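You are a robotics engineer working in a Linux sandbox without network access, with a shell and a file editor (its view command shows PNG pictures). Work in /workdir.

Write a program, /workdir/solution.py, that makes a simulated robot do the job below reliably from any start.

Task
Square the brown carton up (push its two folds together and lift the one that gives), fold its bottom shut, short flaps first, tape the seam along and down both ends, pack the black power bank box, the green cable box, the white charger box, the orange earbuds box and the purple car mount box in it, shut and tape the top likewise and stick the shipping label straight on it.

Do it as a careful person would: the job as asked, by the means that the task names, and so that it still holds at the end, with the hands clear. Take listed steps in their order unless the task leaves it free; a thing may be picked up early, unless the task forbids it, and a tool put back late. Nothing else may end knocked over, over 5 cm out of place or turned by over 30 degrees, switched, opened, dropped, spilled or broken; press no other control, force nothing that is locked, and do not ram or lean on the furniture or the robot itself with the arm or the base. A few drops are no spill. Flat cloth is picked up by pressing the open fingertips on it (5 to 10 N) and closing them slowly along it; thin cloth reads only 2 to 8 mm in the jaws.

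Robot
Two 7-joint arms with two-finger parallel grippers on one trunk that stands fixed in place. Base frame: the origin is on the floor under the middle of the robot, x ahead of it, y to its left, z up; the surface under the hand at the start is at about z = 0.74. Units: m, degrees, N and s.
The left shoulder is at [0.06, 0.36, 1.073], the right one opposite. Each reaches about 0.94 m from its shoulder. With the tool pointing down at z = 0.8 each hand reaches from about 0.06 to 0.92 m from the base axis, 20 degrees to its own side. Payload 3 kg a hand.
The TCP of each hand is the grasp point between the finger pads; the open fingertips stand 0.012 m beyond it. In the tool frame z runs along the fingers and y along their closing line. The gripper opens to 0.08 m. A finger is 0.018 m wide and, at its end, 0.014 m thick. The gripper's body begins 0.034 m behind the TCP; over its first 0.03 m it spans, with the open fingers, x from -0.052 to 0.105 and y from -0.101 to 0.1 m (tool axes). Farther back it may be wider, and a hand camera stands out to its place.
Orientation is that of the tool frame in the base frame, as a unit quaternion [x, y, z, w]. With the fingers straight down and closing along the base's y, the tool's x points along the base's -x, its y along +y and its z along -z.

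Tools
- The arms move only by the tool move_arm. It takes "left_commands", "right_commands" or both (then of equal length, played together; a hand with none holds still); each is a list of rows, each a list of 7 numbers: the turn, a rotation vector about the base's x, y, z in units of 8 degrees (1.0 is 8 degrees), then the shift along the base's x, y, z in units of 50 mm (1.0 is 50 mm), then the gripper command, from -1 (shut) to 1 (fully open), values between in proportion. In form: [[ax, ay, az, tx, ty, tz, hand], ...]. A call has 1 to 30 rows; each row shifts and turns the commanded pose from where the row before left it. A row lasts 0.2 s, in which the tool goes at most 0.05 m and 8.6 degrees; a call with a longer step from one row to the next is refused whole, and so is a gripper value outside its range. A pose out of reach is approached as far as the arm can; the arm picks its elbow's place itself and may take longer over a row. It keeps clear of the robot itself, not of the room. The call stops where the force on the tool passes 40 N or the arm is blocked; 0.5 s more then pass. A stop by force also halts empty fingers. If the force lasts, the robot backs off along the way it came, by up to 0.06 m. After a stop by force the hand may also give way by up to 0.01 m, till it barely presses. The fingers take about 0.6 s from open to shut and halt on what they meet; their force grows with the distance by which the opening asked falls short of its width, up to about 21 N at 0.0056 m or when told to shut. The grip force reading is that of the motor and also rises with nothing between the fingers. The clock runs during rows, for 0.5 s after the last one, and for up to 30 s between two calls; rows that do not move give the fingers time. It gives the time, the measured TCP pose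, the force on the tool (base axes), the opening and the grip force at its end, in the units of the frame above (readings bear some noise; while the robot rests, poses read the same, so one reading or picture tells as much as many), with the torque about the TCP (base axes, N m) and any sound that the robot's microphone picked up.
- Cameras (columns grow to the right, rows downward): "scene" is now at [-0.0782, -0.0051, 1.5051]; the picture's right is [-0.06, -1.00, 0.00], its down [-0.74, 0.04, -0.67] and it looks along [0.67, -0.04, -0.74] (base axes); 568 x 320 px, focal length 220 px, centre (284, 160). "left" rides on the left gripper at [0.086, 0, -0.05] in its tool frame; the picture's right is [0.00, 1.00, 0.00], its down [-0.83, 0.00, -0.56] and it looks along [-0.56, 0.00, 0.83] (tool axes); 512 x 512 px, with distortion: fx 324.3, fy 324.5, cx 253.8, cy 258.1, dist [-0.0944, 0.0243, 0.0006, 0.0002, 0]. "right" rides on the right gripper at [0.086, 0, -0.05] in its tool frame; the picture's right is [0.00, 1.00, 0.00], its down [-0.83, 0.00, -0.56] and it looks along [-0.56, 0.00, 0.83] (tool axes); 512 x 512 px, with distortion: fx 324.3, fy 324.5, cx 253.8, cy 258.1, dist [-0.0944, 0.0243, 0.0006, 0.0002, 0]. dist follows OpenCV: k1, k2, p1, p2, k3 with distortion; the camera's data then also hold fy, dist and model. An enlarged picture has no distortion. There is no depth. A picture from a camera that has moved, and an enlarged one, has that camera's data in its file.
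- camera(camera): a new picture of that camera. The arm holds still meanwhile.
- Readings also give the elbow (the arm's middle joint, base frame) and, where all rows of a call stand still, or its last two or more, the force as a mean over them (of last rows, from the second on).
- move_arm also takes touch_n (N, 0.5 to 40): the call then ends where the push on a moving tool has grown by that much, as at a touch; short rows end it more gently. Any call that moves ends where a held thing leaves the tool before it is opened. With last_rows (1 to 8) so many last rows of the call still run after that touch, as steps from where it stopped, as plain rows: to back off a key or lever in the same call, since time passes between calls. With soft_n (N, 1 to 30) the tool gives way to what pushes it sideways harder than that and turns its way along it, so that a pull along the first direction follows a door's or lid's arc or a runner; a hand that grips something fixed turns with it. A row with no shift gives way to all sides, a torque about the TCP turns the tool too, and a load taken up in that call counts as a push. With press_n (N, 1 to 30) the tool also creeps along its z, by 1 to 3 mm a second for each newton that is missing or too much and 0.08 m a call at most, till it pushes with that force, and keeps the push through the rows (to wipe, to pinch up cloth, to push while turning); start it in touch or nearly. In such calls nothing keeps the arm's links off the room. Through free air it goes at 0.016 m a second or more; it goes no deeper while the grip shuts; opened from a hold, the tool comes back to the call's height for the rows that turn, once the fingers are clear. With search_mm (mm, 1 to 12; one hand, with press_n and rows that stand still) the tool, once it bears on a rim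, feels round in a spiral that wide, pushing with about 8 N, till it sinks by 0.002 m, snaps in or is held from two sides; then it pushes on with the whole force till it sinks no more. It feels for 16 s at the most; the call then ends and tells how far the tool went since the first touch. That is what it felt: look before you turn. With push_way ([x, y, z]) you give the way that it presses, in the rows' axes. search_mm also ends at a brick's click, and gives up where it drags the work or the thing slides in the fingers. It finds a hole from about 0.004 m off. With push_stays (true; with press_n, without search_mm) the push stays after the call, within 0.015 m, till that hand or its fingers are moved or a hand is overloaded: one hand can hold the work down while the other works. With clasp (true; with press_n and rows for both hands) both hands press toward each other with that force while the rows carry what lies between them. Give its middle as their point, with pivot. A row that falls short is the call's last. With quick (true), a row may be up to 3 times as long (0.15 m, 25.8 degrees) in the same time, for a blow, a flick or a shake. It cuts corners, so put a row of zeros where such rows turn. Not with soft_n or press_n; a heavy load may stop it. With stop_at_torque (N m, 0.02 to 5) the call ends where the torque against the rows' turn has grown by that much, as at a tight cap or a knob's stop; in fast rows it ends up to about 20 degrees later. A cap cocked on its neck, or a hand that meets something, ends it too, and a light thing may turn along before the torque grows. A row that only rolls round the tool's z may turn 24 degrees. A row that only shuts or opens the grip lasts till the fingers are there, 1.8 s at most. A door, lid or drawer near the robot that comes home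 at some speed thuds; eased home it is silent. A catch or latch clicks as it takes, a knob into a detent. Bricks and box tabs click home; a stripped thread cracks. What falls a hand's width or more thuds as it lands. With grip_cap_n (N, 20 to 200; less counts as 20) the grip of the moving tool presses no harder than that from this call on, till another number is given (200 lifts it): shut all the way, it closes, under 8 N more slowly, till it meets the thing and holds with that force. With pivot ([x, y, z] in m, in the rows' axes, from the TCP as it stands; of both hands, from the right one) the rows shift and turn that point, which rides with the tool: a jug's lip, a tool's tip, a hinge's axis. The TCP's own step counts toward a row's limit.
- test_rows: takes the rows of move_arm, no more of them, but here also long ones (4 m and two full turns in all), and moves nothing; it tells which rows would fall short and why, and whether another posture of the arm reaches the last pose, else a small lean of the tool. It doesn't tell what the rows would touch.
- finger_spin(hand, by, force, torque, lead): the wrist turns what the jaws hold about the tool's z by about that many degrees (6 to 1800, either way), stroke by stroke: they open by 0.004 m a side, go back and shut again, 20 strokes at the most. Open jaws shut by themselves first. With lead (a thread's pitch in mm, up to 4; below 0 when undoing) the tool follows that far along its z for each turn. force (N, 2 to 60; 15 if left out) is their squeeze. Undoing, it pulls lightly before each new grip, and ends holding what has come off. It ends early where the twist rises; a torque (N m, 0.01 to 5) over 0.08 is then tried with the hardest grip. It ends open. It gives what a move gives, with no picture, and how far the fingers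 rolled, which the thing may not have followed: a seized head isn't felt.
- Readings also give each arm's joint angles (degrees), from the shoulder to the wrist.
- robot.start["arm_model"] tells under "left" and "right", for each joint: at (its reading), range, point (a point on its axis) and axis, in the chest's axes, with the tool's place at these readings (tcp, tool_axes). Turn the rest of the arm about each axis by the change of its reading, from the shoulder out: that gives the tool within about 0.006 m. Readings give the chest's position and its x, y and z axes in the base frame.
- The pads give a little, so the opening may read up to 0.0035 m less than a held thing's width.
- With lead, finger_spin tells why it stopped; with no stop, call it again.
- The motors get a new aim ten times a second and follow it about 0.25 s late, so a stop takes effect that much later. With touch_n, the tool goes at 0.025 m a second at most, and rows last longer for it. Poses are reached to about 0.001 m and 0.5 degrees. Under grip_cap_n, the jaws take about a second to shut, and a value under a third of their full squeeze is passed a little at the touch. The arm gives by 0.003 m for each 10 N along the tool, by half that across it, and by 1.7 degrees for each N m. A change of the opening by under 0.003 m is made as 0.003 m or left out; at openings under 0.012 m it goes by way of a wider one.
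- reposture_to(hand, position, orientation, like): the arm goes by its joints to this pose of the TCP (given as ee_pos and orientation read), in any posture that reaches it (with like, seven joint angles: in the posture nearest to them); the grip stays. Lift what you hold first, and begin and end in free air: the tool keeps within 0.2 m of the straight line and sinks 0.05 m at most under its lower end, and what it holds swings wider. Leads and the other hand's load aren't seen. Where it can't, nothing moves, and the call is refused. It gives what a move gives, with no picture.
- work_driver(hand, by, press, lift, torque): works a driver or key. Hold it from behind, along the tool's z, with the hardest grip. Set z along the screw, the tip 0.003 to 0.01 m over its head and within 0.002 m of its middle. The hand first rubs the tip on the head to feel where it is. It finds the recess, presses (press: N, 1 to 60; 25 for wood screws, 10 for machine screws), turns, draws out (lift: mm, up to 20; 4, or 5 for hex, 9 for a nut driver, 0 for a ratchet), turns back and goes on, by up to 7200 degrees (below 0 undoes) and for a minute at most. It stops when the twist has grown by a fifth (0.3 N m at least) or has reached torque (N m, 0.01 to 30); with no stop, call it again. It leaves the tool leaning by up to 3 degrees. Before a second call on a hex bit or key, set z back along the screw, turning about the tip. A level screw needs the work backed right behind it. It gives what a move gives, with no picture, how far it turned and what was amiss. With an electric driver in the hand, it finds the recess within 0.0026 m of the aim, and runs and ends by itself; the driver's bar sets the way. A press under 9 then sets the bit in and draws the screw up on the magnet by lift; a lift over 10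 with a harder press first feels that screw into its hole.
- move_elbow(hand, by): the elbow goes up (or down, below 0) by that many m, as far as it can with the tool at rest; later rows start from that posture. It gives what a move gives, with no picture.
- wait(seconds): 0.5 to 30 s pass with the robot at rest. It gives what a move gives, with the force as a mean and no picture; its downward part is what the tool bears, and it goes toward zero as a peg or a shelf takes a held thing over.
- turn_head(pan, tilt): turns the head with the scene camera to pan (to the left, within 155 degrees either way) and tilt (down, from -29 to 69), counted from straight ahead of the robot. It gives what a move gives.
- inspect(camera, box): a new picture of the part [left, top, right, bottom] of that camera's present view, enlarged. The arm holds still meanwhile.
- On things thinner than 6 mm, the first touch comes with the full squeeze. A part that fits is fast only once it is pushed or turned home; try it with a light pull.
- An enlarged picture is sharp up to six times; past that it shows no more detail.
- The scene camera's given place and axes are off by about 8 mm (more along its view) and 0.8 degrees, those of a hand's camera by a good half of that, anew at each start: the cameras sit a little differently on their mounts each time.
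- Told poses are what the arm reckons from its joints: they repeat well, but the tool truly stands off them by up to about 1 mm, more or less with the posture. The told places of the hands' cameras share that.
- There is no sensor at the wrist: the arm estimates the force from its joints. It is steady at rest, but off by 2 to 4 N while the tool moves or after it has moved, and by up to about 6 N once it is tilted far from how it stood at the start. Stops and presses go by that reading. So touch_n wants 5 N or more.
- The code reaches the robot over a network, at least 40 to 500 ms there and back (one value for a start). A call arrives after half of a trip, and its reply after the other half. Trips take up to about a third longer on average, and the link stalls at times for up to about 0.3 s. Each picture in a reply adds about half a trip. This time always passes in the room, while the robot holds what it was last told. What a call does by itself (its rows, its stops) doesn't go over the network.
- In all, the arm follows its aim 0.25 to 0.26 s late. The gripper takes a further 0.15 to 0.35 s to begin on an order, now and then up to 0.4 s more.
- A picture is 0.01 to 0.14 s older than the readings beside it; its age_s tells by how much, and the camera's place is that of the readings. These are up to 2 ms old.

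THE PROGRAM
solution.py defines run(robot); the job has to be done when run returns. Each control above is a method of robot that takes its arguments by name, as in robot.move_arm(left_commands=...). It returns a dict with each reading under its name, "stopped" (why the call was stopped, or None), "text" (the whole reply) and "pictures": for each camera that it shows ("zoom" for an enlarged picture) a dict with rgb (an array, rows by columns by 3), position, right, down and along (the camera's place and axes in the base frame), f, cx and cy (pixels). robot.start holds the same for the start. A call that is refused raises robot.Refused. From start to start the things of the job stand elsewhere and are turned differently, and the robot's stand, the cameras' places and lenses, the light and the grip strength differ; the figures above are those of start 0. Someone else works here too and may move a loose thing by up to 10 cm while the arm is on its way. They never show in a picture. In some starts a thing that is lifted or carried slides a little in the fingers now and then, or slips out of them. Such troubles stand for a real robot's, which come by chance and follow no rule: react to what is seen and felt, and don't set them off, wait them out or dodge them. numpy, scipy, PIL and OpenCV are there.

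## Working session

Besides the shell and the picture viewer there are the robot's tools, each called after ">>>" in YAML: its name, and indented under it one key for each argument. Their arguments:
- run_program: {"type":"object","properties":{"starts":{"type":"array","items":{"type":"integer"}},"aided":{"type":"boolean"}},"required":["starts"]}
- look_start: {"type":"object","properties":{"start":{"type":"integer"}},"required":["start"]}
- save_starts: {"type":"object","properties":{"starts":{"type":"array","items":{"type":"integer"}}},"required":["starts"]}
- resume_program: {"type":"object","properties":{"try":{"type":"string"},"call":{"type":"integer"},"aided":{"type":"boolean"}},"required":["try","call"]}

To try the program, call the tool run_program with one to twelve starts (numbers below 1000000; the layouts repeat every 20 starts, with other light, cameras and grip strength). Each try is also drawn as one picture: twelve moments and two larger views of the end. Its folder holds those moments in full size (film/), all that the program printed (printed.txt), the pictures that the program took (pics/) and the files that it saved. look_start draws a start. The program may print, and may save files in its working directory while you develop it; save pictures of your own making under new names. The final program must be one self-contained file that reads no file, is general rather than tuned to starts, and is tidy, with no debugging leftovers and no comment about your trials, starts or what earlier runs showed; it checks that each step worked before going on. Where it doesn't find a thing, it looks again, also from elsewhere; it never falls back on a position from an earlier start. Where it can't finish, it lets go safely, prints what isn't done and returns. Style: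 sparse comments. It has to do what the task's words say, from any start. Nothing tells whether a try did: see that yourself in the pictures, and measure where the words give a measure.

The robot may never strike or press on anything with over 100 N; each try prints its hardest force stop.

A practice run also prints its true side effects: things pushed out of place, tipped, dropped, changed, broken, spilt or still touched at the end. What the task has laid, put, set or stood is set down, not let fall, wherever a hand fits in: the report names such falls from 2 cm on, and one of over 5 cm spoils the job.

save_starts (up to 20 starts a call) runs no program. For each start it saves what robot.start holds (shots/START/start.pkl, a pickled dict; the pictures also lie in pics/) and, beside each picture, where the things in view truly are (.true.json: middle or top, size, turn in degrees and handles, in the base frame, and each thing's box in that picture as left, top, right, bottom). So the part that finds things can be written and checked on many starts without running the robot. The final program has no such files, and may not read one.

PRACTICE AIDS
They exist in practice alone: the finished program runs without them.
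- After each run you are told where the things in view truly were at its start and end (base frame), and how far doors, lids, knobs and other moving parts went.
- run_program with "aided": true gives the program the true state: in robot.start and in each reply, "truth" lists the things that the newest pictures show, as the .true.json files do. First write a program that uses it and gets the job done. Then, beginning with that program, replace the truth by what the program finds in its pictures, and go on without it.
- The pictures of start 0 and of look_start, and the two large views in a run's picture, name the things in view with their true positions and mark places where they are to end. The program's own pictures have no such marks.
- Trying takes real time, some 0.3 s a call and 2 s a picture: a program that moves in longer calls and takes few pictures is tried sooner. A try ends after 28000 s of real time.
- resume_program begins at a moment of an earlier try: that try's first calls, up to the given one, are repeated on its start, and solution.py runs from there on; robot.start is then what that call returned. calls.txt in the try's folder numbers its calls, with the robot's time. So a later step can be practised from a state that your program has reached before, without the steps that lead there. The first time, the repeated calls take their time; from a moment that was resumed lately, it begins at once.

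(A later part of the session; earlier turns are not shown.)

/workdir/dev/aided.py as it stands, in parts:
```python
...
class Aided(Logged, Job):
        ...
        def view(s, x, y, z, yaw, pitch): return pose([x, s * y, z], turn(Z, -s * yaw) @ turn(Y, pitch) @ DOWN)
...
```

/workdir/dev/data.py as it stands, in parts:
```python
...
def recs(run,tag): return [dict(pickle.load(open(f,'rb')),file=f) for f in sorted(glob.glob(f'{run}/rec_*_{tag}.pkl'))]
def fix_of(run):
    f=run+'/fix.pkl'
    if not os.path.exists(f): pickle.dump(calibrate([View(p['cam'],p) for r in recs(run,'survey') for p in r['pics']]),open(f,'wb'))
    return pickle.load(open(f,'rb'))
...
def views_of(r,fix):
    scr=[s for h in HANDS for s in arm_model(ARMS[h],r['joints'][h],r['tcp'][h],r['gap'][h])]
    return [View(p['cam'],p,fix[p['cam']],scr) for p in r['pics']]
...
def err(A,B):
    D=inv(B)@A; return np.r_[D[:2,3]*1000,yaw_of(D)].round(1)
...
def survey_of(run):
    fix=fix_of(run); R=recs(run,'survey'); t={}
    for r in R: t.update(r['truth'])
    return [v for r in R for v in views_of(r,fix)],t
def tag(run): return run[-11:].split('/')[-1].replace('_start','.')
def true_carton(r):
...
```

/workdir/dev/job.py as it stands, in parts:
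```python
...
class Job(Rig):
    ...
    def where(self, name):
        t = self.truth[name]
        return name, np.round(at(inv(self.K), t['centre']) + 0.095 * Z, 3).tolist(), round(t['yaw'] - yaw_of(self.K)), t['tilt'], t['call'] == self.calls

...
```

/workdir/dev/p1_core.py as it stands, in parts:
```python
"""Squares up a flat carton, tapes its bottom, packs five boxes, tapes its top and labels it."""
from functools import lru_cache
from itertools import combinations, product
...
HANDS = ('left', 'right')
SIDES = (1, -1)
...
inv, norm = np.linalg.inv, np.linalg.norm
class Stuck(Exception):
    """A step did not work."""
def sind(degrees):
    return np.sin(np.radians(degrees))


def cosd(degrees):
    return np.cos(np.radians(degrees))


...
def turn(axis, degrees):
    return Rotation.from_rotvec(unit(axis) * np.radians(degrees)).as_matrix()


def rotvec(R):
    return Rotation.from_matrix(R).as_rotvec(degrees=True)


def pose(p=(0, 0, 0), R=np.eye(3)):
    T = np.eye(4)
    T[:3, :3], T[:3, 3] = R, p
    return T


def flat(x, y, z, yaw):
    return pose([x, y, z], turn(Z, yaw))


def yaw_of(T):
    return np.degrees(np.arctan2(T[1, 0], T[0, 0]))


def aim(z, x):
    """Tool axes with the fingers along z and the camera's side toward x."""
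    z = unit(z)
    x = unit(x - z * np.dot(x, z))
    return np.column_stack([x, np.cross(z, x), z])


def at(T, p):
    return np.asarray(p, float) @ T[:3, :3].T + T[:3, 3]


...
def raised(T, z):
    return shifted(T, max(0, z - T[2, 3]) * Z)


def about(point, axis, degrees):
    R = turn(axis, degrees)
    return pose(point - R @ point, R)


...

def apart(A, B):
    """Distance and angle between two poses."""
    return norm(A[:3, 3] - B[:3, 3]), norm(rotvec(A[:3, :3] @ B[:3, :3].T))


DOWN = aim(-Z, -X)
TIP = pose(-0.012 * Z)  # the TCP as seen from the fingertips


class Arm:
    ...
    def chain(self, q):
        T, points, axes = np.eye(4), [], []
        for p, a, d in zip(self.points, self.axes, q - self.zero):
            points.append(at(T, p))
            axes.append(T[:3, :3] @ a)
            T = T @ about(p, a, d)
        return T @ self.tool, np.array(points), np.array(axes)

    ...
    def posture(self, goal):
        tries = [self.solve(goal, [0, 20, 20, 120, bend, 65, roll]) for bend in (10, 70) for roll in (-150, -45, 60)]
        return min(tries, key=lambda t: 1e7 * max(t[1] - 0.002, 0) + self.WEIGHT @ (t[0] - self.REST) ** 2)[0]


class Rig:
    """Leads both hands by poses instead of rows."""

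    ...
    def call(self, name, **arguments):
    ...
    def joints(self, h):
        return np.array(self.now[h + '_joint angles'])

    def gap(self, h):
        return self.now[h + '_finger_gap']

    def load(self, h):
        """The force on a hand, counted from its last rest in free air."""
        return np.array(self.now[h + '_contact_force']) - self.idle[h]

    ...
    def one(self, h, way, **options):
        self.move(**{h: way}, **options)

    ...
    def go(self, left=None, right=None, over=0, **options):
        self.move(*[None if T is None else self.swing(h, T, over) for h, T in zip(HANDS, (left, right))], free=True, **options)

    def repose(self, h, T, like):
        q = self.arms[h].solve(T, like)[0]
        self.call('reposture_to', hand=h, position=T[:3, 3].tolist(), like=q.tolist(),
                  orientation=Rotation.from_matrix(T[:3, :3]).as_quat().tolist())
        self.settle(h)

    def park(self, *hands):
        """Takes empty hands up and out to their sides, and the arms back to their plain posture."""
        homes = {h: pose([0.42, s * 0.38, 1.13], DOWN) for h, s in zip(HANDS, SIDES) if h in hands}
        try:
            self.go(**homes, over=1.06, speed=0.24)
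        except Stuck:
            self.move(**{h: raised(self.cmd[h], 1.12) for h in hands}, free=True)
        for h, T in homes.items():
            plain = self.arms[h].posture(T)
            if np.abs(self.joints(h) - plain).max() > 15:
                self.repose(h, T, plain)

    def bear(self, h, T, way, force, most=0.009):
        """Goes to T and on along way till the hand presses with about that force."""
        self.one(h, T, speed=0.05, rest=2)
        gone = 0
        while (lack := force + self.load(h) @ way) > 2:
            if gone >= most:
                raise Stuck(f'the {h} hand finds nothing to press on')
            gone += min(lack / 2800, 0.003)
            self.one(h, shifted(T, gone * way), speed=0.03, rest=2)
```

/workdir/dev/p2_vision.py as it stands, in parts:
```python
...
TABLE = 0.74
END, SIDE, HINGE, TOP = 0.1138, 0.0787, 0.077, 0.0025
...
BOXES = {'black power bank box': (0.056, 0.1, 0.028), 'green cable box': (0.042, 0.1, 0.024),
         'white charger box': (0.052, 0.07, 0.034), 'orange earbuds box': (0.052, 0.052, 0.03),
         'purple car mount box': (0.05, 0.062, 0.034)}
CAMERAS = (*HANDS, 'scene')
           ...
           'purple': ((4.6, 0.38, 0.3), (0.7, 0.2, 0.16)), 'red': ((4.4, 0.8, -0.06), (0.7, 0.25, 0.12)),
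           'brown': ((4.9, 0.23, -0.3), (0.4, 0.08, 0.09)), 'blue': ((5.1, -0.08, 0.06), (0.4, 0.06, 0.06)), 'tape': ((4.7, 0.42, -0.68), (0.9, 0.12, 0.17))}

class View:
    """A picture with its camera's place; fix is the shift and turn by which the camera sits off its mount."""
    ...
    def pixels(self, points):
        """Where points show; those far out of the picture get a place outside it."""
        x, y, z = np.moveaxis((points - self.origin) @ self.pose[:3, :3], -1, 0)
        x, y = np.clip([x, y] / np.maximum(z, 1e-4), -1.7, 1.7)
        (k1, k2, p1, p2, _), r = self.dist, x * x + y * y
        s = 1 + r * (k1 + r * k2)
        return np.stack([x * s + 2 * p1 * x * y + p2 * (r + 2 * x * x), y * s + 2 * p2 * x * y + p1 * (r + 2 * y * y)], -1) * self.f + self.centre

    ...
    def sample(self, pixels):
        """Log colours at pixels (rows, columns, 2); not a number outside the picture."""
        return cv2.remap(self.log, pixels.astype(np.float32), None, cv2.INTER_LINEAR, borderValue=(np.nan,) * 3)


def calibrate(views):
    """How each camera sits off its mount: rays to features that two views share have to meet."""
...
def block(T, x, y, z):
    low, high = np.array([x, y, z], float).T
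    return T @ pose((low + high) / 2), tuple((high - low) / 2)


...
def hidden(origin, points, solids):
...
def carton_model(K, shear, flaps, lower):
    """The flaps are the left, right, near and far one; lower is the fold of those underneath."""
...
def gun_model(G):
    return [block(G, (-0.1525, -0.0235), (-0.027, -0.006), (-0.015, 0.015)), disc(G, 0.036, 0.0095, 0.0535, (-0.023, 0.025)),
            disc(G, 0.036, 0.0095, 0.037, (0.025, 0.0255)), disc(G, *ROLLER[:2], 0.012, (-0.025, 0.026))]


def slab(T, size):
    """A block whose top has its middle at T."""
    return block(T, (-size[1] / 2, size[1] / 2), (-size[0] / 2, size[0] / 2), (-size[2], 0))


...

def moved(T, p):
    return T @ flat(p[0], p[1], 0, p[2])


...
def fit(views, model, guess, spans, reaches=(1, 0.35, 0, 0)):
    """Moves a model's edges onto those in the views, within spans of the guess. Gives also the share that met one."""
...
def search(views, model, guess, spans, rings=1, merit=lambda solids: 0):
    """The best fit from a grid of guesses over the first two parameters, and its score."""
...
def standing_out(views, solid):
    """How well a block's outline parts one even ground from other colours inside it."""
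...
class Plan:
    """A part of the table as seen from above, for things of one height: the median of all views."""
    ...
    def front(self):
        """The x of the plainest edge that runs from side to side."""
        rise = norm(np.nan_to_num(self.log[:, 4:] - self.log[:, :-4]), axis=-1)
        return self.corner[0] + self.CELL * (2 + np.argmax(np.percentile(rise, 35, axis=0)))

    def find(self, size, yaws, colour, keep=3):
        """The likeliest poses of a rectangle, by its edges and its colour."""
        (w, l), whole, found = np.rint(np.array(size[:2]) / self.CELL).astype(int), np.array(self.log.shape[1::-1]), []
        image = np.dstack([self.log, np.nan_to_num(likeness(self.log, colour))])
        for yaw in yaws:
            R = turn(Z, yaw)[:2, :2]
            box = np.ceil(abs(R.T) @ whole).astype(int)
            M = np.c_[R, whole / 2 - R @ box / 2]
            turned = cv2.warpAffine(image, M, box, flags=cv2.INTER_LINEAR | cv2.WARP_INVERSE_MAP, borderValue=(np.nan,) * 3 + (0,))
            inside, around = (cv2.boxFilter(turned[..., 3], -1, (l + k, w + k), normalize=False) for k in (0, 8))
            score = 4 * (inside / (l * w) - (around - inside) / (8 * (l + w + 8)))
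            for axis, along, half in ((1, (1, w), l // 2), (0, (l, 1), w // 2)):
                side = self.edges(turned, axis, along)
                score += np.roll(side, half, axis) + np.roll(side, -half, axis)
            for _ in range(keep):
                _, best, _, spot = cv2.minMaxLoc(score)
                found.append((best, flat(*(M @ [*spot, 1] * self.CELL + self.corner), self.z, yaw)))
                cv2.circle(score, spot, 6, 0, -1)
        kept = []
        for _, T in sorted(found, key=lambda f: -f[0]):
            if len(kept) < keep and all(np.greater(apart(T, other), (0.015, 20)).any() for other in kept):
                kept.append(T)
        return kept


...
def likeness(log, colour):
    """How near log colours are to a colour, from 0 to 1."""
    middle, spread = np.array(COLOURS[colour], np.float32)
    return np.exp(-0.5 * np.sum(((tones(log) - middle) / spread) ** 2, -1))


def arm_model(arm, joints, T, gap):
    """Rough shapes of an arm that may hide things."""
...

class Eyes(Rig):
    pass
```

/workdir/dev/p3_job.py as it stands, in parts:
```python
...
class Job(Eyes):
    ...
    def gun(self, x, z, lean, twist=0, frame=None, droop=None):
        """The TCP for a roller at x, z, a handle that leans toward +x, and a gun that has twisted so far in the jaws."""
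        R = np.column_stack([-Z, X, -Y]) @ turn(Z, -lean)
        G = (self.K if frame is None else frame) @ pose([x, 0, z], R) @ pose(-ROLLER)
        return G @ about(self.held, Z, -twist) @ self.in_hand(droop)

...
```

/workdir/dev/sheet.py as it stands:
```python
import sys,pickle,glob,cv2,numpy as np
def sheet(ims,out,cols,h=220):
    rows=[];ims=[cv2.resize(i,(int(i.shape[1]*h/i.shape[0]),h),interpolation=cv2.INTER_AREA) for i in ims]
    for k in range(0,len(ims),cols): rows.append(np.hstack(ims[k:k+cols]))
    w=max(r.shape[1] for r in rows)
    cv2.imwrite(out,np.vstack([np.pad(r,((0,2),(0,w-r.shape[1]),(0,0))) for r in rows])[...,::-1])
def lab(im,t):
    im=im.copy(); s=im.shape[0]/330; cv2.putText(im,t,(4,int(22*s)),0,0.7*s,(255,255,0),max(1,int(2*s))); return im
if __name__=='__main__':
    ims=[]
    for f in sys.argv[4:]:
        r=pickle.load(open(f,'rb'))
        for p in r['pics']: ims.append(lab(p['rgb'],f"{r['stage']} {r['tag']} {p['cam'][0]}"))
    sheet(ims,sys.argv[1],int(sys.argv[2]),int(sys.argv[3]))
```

```bash
cd /workdir; mkdir -p old/v090; cp dev/p[123]_*.py dev/aided.py old/v090/; python - <<'E'
s=open('dev/p1_core.py').read()
s=s.replace('''def apart(A, B):
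    """Distance and angle between two poses."""
    return norm(A[:3, 3] - B[:3, 3]), norm(rotvec(A[:3, :3] @ B[:3, :3].T))
''','''def apart(A, B):
    """Distance and angle between two poses."""
    return norm(A[:3, 3] - B[:3, 3]), norm(rotvec(A[:3, :3] @ B[:3, :3].T))


def close(A, B, distance, angle):
    return np.less(apart(A, B), (distance, angle)).all()
''')
s=s.replace('''self.WEIGHT @ (t[0] - self.REST) ** 2)[0]
''','''self.WEIGHT @ (t[0] - self.REST) ** 2)[0]

    def reaches(self, goal):
        return close(self.chain(self.posture(goal))[0], goal, 0.003, 1)
''')
s=s.replace('''    def load(self, h):''','''    def holds(self, h, width):
        return self.opening[h] == 0 and abs(self.gap(h) - width) < 0.007

    def load(self, h):''')
a=s.index('    def park(self'); b=s.index('    def bear(self')
s=s[:a]+'''    def straighten(self, h, slack):
        """Brings an arm whose posture has drifted back to the plain one."""
        plain = self.arms[h].posture(self.cmd[h])
        if np.abs(self.joints(h) - plain).max() > slack:
            self.repose(h, self.cmd[h], plain)

    def park(self, *hands):
        """Takes empty hands up and out to their sides."""
        homes = {h: pose([0.42, s * 0.38, 1.13], DOWN) for h, s in zip(HANDS, SIDES) if h in hands}
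        try:
            self.go(**homes, over=1.06, speed=0.24)
        except Stuck:
            for h, T in homes.items():
                self.feel(h, raised(self.cmd[h], 1.08), 20)
                self.repose(h, T, self.arms[h].posture(T))
        for h in hands:
            self.straighten(h, 15)

    def withdraw(self, *hands):
        """Backs empty hands off whatever they touch and parks them."""
        for h in hands:
            self.feel(h, self.tcp(h) @ pose(-0.03 * Z), 20)
        self.park(*hands)

    def feel(self, h, T, force):
        """Goes slowly toward T and stops at a touch; gives how far it stayed short."""
        with suppress(Stuck):
            self.one(h, T, speed=0.06, touch_n=force)
        return apart(self.tcp(h), T)[0]

'''+s[b:]
s=s.replace("from functools import lru_cache","from contextlib import suppress\nfrom functools import lru_cache, partial")
open('dev/p1_core.py','w').write(s)

s=open('dev/p2_vision.py').read()
s=s.replace("all(np.greater(apart(T, other), (0.015, 20)).any() for other in kept)","not any(close(T, other, 0.015, 20) for other in kept)")
s=s.replace(", 'tape': ((4.7, 0.42, -0.68), (0.9, 0.12, 0.17))}","}")
s=s.replace('''def moved(T, p):''','''def label_model(L, bend):
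    """The outline of a label that hangs from its near end."""
    def across(T):
        return block(T, (0, 1e-5), (-0.038, 0.038), (0, 0))

    T = L @ pose(-0.057 * X)
    lines = [across(T)]
    for share in (0, 0.2, 0.41, 0.2, 0.13, 0.06):
        T = T @ pose(R=turn(Y, bend * share))
        lines += [block(T, (0, 0.019), (y, y + 1e-5), (0, 0)) for y in (-0.038, 0.038)]
        T = T @ pose(0.019 * X)
    return lines + [across(T)]


def moved(T, p):''')
a=s.index('class Eyes(Rig):')
s=s[:a]+'''def tape_edges(view, K, x, z):
    """The contrast of two edges a tape's width apart, across the seam's line at x, z."""
    middle = np.array([x, 0, z])
    if hidden(view.origin, at(K, [middle]), view.screens + [slab(K, (2 * SIDE, 2 * END - 0.004, 0.1))])[0]:
        return 0
    points = middle + np.linspace(-0.005, 0.005, 7)[:, None, None] * (X if z > 0 else Z) + np.linspace(-0.05, 0.05, 51)[:, None] * Y
    row = view.sample(view.pixels(at(K, points))).mean(0)
    step = np.nan_to_num(norm(row[4:] + row[3:-1] - row[1:-3] - row[:-4], axis=1)) / 2
    return max(np.minimum(step[:-k], step[k:]).max() for k in (23, 24, 25))


class Thing:
    """Something on the table: a coloured rectangle at some height gives guesses, its model the exact place."""
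    SPANS = (0.012, 0.008, 4)

    def __init__(self, name, colour, size, z, least, model=None, offsets=(pose(),), yaws=range(-42, 43, 3)):
        self.name, self.colour, self.size, self.z, self.least = name, colour, size, z, least
        self.model, self.offsets, self.yaws = model or (lambda T: [slab(T, size)]), offsets, yaws
        self.place = None

    def near(self, views, T, rings=1, **options):
        p, score = search(views, lambda p: self.model(moved(T, p)), np.zeros(3), self.SPANS, rings, **options)
        return moved(T, p), score

    def within(self, views, xs, ys, rings=0):
        guesses = Plan(views, self.z, xs, ys).find(self.size, self.yaws, self.colour)
        return max((self.near(views, T @ offset, rings) for T in guesses for offset in self.offsets), key=lambda f: f[1])

    def take(self, place, score):
        if score < self.least:
            raise Stuck(f'the {self.name} is not in sight')
        self.place = place
        return place


class Box(Thing):
    def __init__(self, name, mat):
        size, self.mat = BOXES[name], mat
        super().__init__(name, name.split()[0], size, mat.z + size[2], 0.85, partial(box_model, size=size),
                         (pose(), flat(0, 0, 0, 180)), range(-90, 90, 6))

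    def near(self, views, T, rings=1):
        on_mat = (abs(at(inv(self.mat.place), T[:3, 3])[:2]) < np.divide(self.mat.size[1::-1], 2)).all()
        T = flat(*T[:2, 3], (self.mat.z if on_mat else TABLE) + self.size[2], yaw_of(T))
        return super().near(views, T, rings, merit=lambda solids: standing_out(views, solids[0]))

    def within(self, views, xs, ys, rings=1):
        return super().within(views, xs, ys, rings)


class Eyes(Rig):
    """Knows where things are. K is the carton's frame: at the middle of its upper rim, x along the seam."""
    # x, y, z, yaw and pitch of the left hand; the right one mirrors them
    LOOKOUTS = ((0.38, 0.45, 1.15, 0, 0), (0.58, 0.33, 1.07, 170, 15), (0.55, 0.3, 1.05, 90, 25),
                (0.5, 0.3, 1.05, 45, -15), (0.52, 0.3, 1.05, 0, 25), (0.38, 0.2, 1.15, 0, 0))

    def __init__(self, robot):
        super().__init__(robot)
        self.head, self.fix = View('scene', robot.start['pictures']['scene']), dict.fromkeys(CAMERAS, np.zeros(6))
        self.mat = Thing('mat', 'blue', (0.23, 0.33, 0.008), TABLE + 0.008, 0.5)
        self.blank = Thing('flat carton', 'brown', (0.37, 0.253), TABLE + 0.009, 0.37, blank_model, [pose([0, 0.075, -0.009])])
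        self.gun = Thing('tape gun', 'red', (0.022, 0.13), TABLE + 0.045, 0.55, gun_model,
                         [flat(0, 0, 0, yaw) @ pose([0.088, 0.0165, -0.016]) for yaw in (0, 180)], range(-90, 90, 5))
        self.label = Thing('label', 'white', (0.076, 0.114, 0), TABLE + 0.0755, 0.6)
        self.boxes = [Box(name, self.mat) for name in BOXES]

    def look(self, *hands, centre=None, half=0.17):
        """Views from those hands, and from the head round a centre."""
        pictures = [(h, self.call('camera', camera=h)['pictures'][h]) for h in hands]
        if centre is not None:
            reach = half * self.head.f / norm(centre - self.head.origin) * self.head.size / self.head.size[1]
            middle = np.clip(self.head.pixels(np.array(centre)), 20, self.head.size - 20)
            box = np.clip([middle - reach, middle + reach], 0, self.head.size).astype(int).ravel().tolist()
            pictures.append(('scene', self.call('inspect', camera='scene', box=box)['pictures']['zoom']))
        arms = [s for h in HANDS for s in arm_model(self.arms[h], self.joints(h), self.tcp(h), self.gap(h))]
        return [View(camera, picture, self.fix[camera], arms) for camera, picture in pictures]

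    def tour(self, hands, lookouts, up=0):
        views = []
        for x, y, z, yaw, pitch in lookouts:
            self.go(**{h: pose([x, s * y, z + up], turn(Z, -s * yaw) @ turn(Y, pitch) @ DOWN) for h, s in zip(HANDS, SIDES) if h in hands})
            views += self.look(*hands)
        return views

    def survey(self):
        views = []
        for up in (0, 0.06):
            views += self.tour(HANDS, self.LOOKOUTS[:1], up)
            for centre in ([0.6, 0.25, 0.76], [0.6, -0.25, 0.76], [0.85, 0.05, 0.85]):
                views += self.look(centre=centre, half=0.2 + up)
            views += self.tour(HANDS, self.LOOKOUTS[1:], up)
            try:
                return self.take_stock(views)
            except Stuck:
                if up:
                    raise

    def take_stock(self, views):
        self.fix = calibrate(views)
        M = self.mat.take(*self.mat.within(views, (0.2, 1), (0, 0.75)))
        x, y = M[:2, 3]
        self.edge = Plan(views, TABLE, (x - 0.33, x - 0.14), (-0.45, 0.5)).front() - 0.002
        xs = self.edge - 0.08, self.edge + 0.45
        self.bound = at(M, [self.edge + 0.12 - x, -self.mat.size[0] / 2, 0])[1]
        self.lane = np.clip(0, self.bound - 0.27, self.bound - 0.21)
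        self.blank.take(*self.blank.within(views, xs, (y - 0.7, y - 0.03)))
        G = self.gun.take(*self.gun.within(views, xs, (-0.75, y - 0.3)))
        self.label.take(*self.label.within(views, xs, (-0.8, G[1, 3] + 0.05)))
        for box in self.boxes:
            box.take(*box.within(views[::2], (x - 0.22, x + 0.22), (y - 0.17, y + 0.17)))

    def see(self, thing, *hands, half=None):
        """Looks for a thing where it was; if it is not plainly there, round about."""
        x, y, z = thing.place[:3, 3]
        views = self.look(*hands, centre=half and [x, y, z], half=half)
        found = thing.near(views, thing.place)
        if found[1] < 1.2 * thing.least or not close(found[0], thing.place, 0.01, 6):
            views += self.look(centre=[x, y, z], half=0.25)
            reach = 0.13 + max(thing.size)
            found = max(thing.near(views, found[0]), thing.within(views, (x - reach, x + reach), (y - reach, y + reach)), key=lambda f: f[1])
        return thing.take(*found)

    def seek(self, thing, h):
        """Looks for a thing from several places, all over that hand's side of the table."""
        views = self.tour([h], self.LOOKOUTS[:1]) + self.look(centre=thing.place[:3, 3], half=0.3)
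        views += self.tour([h], self.LOOKOUTS[2:5], 0.03)
        ys = (-0.3, 0.75) if h == 'left' else (-0.8, 0.3)
        return thing.take(*thing.within(views, (self.edge - 0.08, self.edge + 0.5), ys))

    def is_still_there(self, thing, h):
        T, views = thing.place, self.look(h, centre=thing.place[:3, 3])
        p, share = fit(views, lambda p: thing.model(moved(T, p)), np.zeros(3), (0.008, 0.006, 4))
        return share > 0.48 and close(moved(T, p), T, 0.007, 6)

    def see_tube(self):
        """The opened carton lies on a short wall and leans; self.tube is its middle once it is pushed upright."""
        def model(p):
            R = turn(X, p[3]) @ np.column_stack([Z, Y, -X])
            return carton_model(moved(T, p) @ pose([-0.0505, -0.007 - 0.1115 * sind(p[3]), 0.1115 * (cosd(p[3]) - 1)], R), p[3], [0] * 4, 0)

        T, views = self.tube, self.look(*HANDS, centre=self.tube[:3, 3])
        for rings in (1, 4):
            p, share = search(views, model, np.array([0, 0, 0, -18]), (0.015, 0.015, 4, 10), rings)
            if share > 0.48:
                self.tube = moved(T, p)
                return
        raise Stuck('the carton has not opened to a tube')

    def see_carton(self, hands=HANDS):
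        def model(p):
            return carton_model(moved(K, p), p[3], p[4:], 0 if K[2, 3] > TABLE + 0.14 else 90)

        K, spans = self.K, (0.02, 0.02, 6, 3, 12, 12, 12, 12)
        views = self.look(*hands, centre=K[:3, 3])
        for rings in (1, 4):
            p, share = search(views, model, np.r_[0, 0, 0, 0, self.flaps], spans, rings)
            # a flap may stand quite otherwise than it should
            for k, angle in product(range(4, 8), (-35, -10, 15, 40, 65, 90)):
                if abs(angle - p[k]) > 15:
                    other, better = fit(views, model, np.where(np.arange(8) == k, angle, p), np.r_[np.divide(spans[:4], 8), spans[4:]], (1, 0))
                    if better > share + 0.025:
                        p, share = other, better
            if share > 0.53 and norm(p[:2]) < 0.025:
                break
            views += self.look(centre=K[:3, 3], half=0.25) if rings == 1 else []
        if share < 0.43:
            raise Stuck('the carton is not in sight')
        self.K, self.flaps = moved(K, p), list(p[4:])
        return views

    def in_hand(self, droop=None):
        """The TCP in the gun's frame."""
        return pose(self.held, turn(Y, -(self.droop if droop is None else droop)) @ DOWN)

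    def see_held_gun(self):
        def model(p):
            return gun_model(T @ inv(pose([p[1], p[4] - 0.0165, p[2]], turn(Z, -p[3]) @ turn(Y, -p[0]) @ DOWN)))

        T, (u, _, w) = self.tcp('right'), self.held
        views = self.look('right', centre=(T @ inv(self.in_hand()))[:3, 3], half=0.22)
        fits = [fit(views, model, [droop, u + du, w, 0, 0], (8, 0.008, 0.005, 0.7, 0.002))
                for droop in (self.droop, -15, 0, 12, 24) for du in (0, -0.01)]
        p, share = max(fits, key=lambda f: f[1])
        if share < 0.45 or not self.holds('right', 0.022):
            raise Stuck('the tape gun does not sit in the hand')
        self.held, self.droop = np.array([p[1], -0.0165, p[2]]), p[0]

    def sees_inside(self, box, views):
        """Whether the carton's mouth shows enough of a box's colour."""
        x, y = np.meshgrid(np.arange(-0.1, 0.1, 0.0025), np.arange(-0.06, 0.07, 0.0025))
        points = at(self.K, np.dstack([x, y, np.full_like(x, -0.05)]))
        areas = [np.sum(likeness(view.sample(view.pixels(points)), box.colour) > 0.3) * 0.0025 ** 2 for view in views]
        return max(areas) > 0.18 * box.size[0] * box.size[1]

    def is_taped(self):
        views = self.see_carton()
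        self.go(self.K @ pose([0.095, 0.12, 0.08], aim(-Z, X + 0.7 * Y)), over=self.K[2, 3] + 0.16)
        views += self.look('left')
        self.park('left')
        stations = [(x, 0.003) for x in np.linspace(-0.1, 0.1, 9)] + list(product((-END, END), (-0.015, -0.033)))
        return all(max(tape_edges(view, self.K, x, z) for view in views) > 0.075 for x, z in stations)

    def see_held_label(self, S):
        """How the label hangs off the place S that it is meant for."""
        def model(p):
            return label_model(S @ flat(p[0], p[1], p[4], p[2]) @ pose(R=turn(X, p[5])), p[3])

        views = self.look('left', centre=S[:3, 3], half=0.12)
        p, share = max((search(views, model, np.array([0, 0, yaw, 21, 0.044, -16.5]), (0.005, 0.005, 5, 4, 0.002, 2))
                        for yaw in (0, -10, 10)), key=lambda f: f[1])
        if share < 0.55:
            raise Stuck('the label is not in the hand')
        return flat(p[0], p[1], 0, p[2]) if share > 0.78 else pose()
'''
open('dev/p2_vision.py','w').write(s)
E
cat > tmp/fake.py <<'E'
import sys; sys.path.insert(0,'/workdir/dev')
from data import *
import data
class Fake(Eyes):
    def __init__(self,run):
        class R: start=data._s0
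        super().__init__(R); self.fix=fix_of(run); self.V=[]
    def look(self,*hands,centre=None,half=.17): return [v for v in self.V if v.camera in hands or (v.camera=='scene' and centre is not None)]
    def use(self,r): self.V=views_of(r,self.fix); self.r=r
    def tcp(self,h): return self.r['tcp'][h] if 'r' in self.__dict__ else super().tcp(h)
    def holds(self,*a): return True
E
cat > tmp/a.py <<'E'
from fake import *
from collections import defaultdict
def tb(t): return flat(*t['centre'][:2],t['foot_top_z'][1],t['yaw']+90)
S=defaultdict(list)
for run in sorted(glob.glob('/workdir/runs/090*'))[int(sys.argv[1])::2]:
    e=Fake(run); V,t=survey_of(run); t0=time.time(); e.take_stock(V); o=[tag(run),round(time.time()-t0),round(e.edge,3),round(e.bound,3)]
    o+=[int(1000*apart(b.place,tb(t[b.name]))[0]) for b in e.boxes]
    for r in recs(run,'tube'): e.use(r); e.tube=r['guess']; e.see_tube(); o+=[err(e.tube,r['guess'])]
    for r in recs(run,'carton'):
        e.use(r); e.K,e.flaps=r['guess'],list(r['flaps']); K,fl=true_carton(r); t0=time.time()
        views=e.see_carton(); d=np.nan_to_num(np.array(e.flaps)-fl)
        if np.abs(d).max()>6 or np.abs(err(e.K,K)).max()>4.5: o+=[f"\n   st{r['stage']}",err(e.K,K),d.round()]
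        S['t'].append(time.time()-t0)
        if 14<=r['stage']<=18: S['inside'].append([e.sees_inside(b,views[:1]) for b in e.boxes[r['stage']-14:][:2]]+[False][:r['stage']==18])
        if r['stage'] in (4,5,13,19,21,11):
            for k in range(4):
                if not np.isnan(fl[k]) and (k<2 or r['stage'] in (4,13,19)):
                    e.K,e.flaps=r['guess'],list(r['flaps']); e.flaps[k]=fl[k]+(45 if fl[k]<45 else -45); e.see_carton(); S['wrongflap',r['stage']].append(abs(e.flaps[k]-fl[k])<8)
    print(*o)
print(np.mean(S['t']),np.mean(S['inside'],0),{k:(sum(v),len(v)) for k,v in S.items() if k[0]=='wrongflap'})
E
cd tmp; (OMP_NUM_THREADS=1 python a.py 0 > o0 2>&1 &  OMP_NUM_THREADS=1 python a.py 1 > o1 2>&1; wait); cat o0 o1
```

```text
090.21 16 0.331 0.204 0 0 0 0 0 [0.2 0.4 0. ] 
   st5 [-1.4 -0.6 -0.4] [   2.   -1. -123.   -4.] 
   st9 [-2.  -0.7 -0.2] [ 1.  0. -7.  1.] 
   st17 [ 1.7 -0.7 -0.1] [ -0.  -0.  -1. -20.] 
   st21 [ 1.8 -1.1 -0.2] [   0.   -1. -117.    0.] 
   st27 [ 1.7 -0.8  0.4] [-36.   0.  -0.   0.]
090.25 15 0.332 0.194 0 0 1 0 0 [-1.  -0.3  0.1] 
   st5 [-2.5 -0.4 -0.2] [ -1.  -1. -56. -10.] 
   st21 [ 2.1 -0.2 -0.6] [  -1.   -1. -119.    0.]
090.27 14 0.431 0.198 1 0 1 0 0 [ 0.6 -2.3 -0.4]
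090.31 14 0.431 0.241 0 0 0 0 0 [-0.4  1.4 -0. ] 
   st5 [-3.2  0.1  0.1] [-0. -1. -1. -7.]
Traceback (most recent call last):
  File "/workdir/tmp/a.py", line 6, in <module>
    e=Fake(run); V,t=survey_of(run); t0=time.time(); e.take_stock(V); o=[tag(run),round(time.time()-t0),round(e.edge,3),round(e.bound,3)]
                                                     ~~~~~~~~~~~~^^^
  File "/workdir/dev/p2_vision.py", line 475, in take_stock
    box.take(*box.within(views[::2], (x - 0.22, x + 0.22), (y - 0.17, y + 0.17)))
    ~~~~~~~~^^^^^^^^^^^^^^^^^^^^^^^^^^^^^^^^^^^^^^^^^^^^^^^^^^^^^^^^^^^^^^^^^^^^^
  File "/workdir/dev/p2_vision.py", line 396, in take
    raise Stuck(f'the {self.name} is not in sight')
p1_core.Stuck: the black power bank box is not in sight
090.22 16 0.428 0.29 0 0 0 1 1 [-2.4  1.8  0.4] 
   st9 [-0.6  1.1  0. ] [   1.    2. -133.    2.]
090.26 15 0.478 0.295 0 0 1 0 0 [-1.4  1.6 -0.2]
090.30 15 0.331 0.183 0 0 0 0 0
090.32 14 0.327 0.236 1 2 1 4 2 [-3.1  1.9 -0.2] 
   st11 [-4.6 -0.3 -0.4] [-40.  -0.   2.   0.] 
   st21 [ 0.6 -1.3 -0.3] [  -1.   -1. -117.    0.]
090.44 14 0.478 0.29 0 0 0 1 0 [-2.   2.7 -0.2] 
   st11 [ 0.   0.4 -0.4] [12.  0.  1.  0.] 
   st21 [1.2 0.7 0.1] [  -1.    1. -124.    0.]
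090.57 14 0.281 0.195 0 0 1 0 1 [ 1.1 -0.8  0.1] 
   st21 [ 0.8 -0.7 -0.4] [ -1.  -1. -56.   0.]
1.1991469625016333 [0.6316 0.    ] {('wrongflap', 4): (np.int64(15), 20), ('wrongflap', 5): (np.int64(15), 20), ('wrongflap', 11): (np.int64(0), 6), ('wrongflap', 13): (np.int64(10), 12), ('wrongflap', 19): (np.int64(12), 12), ('wrongflap', 21): (np.int64(11), 12)}
```

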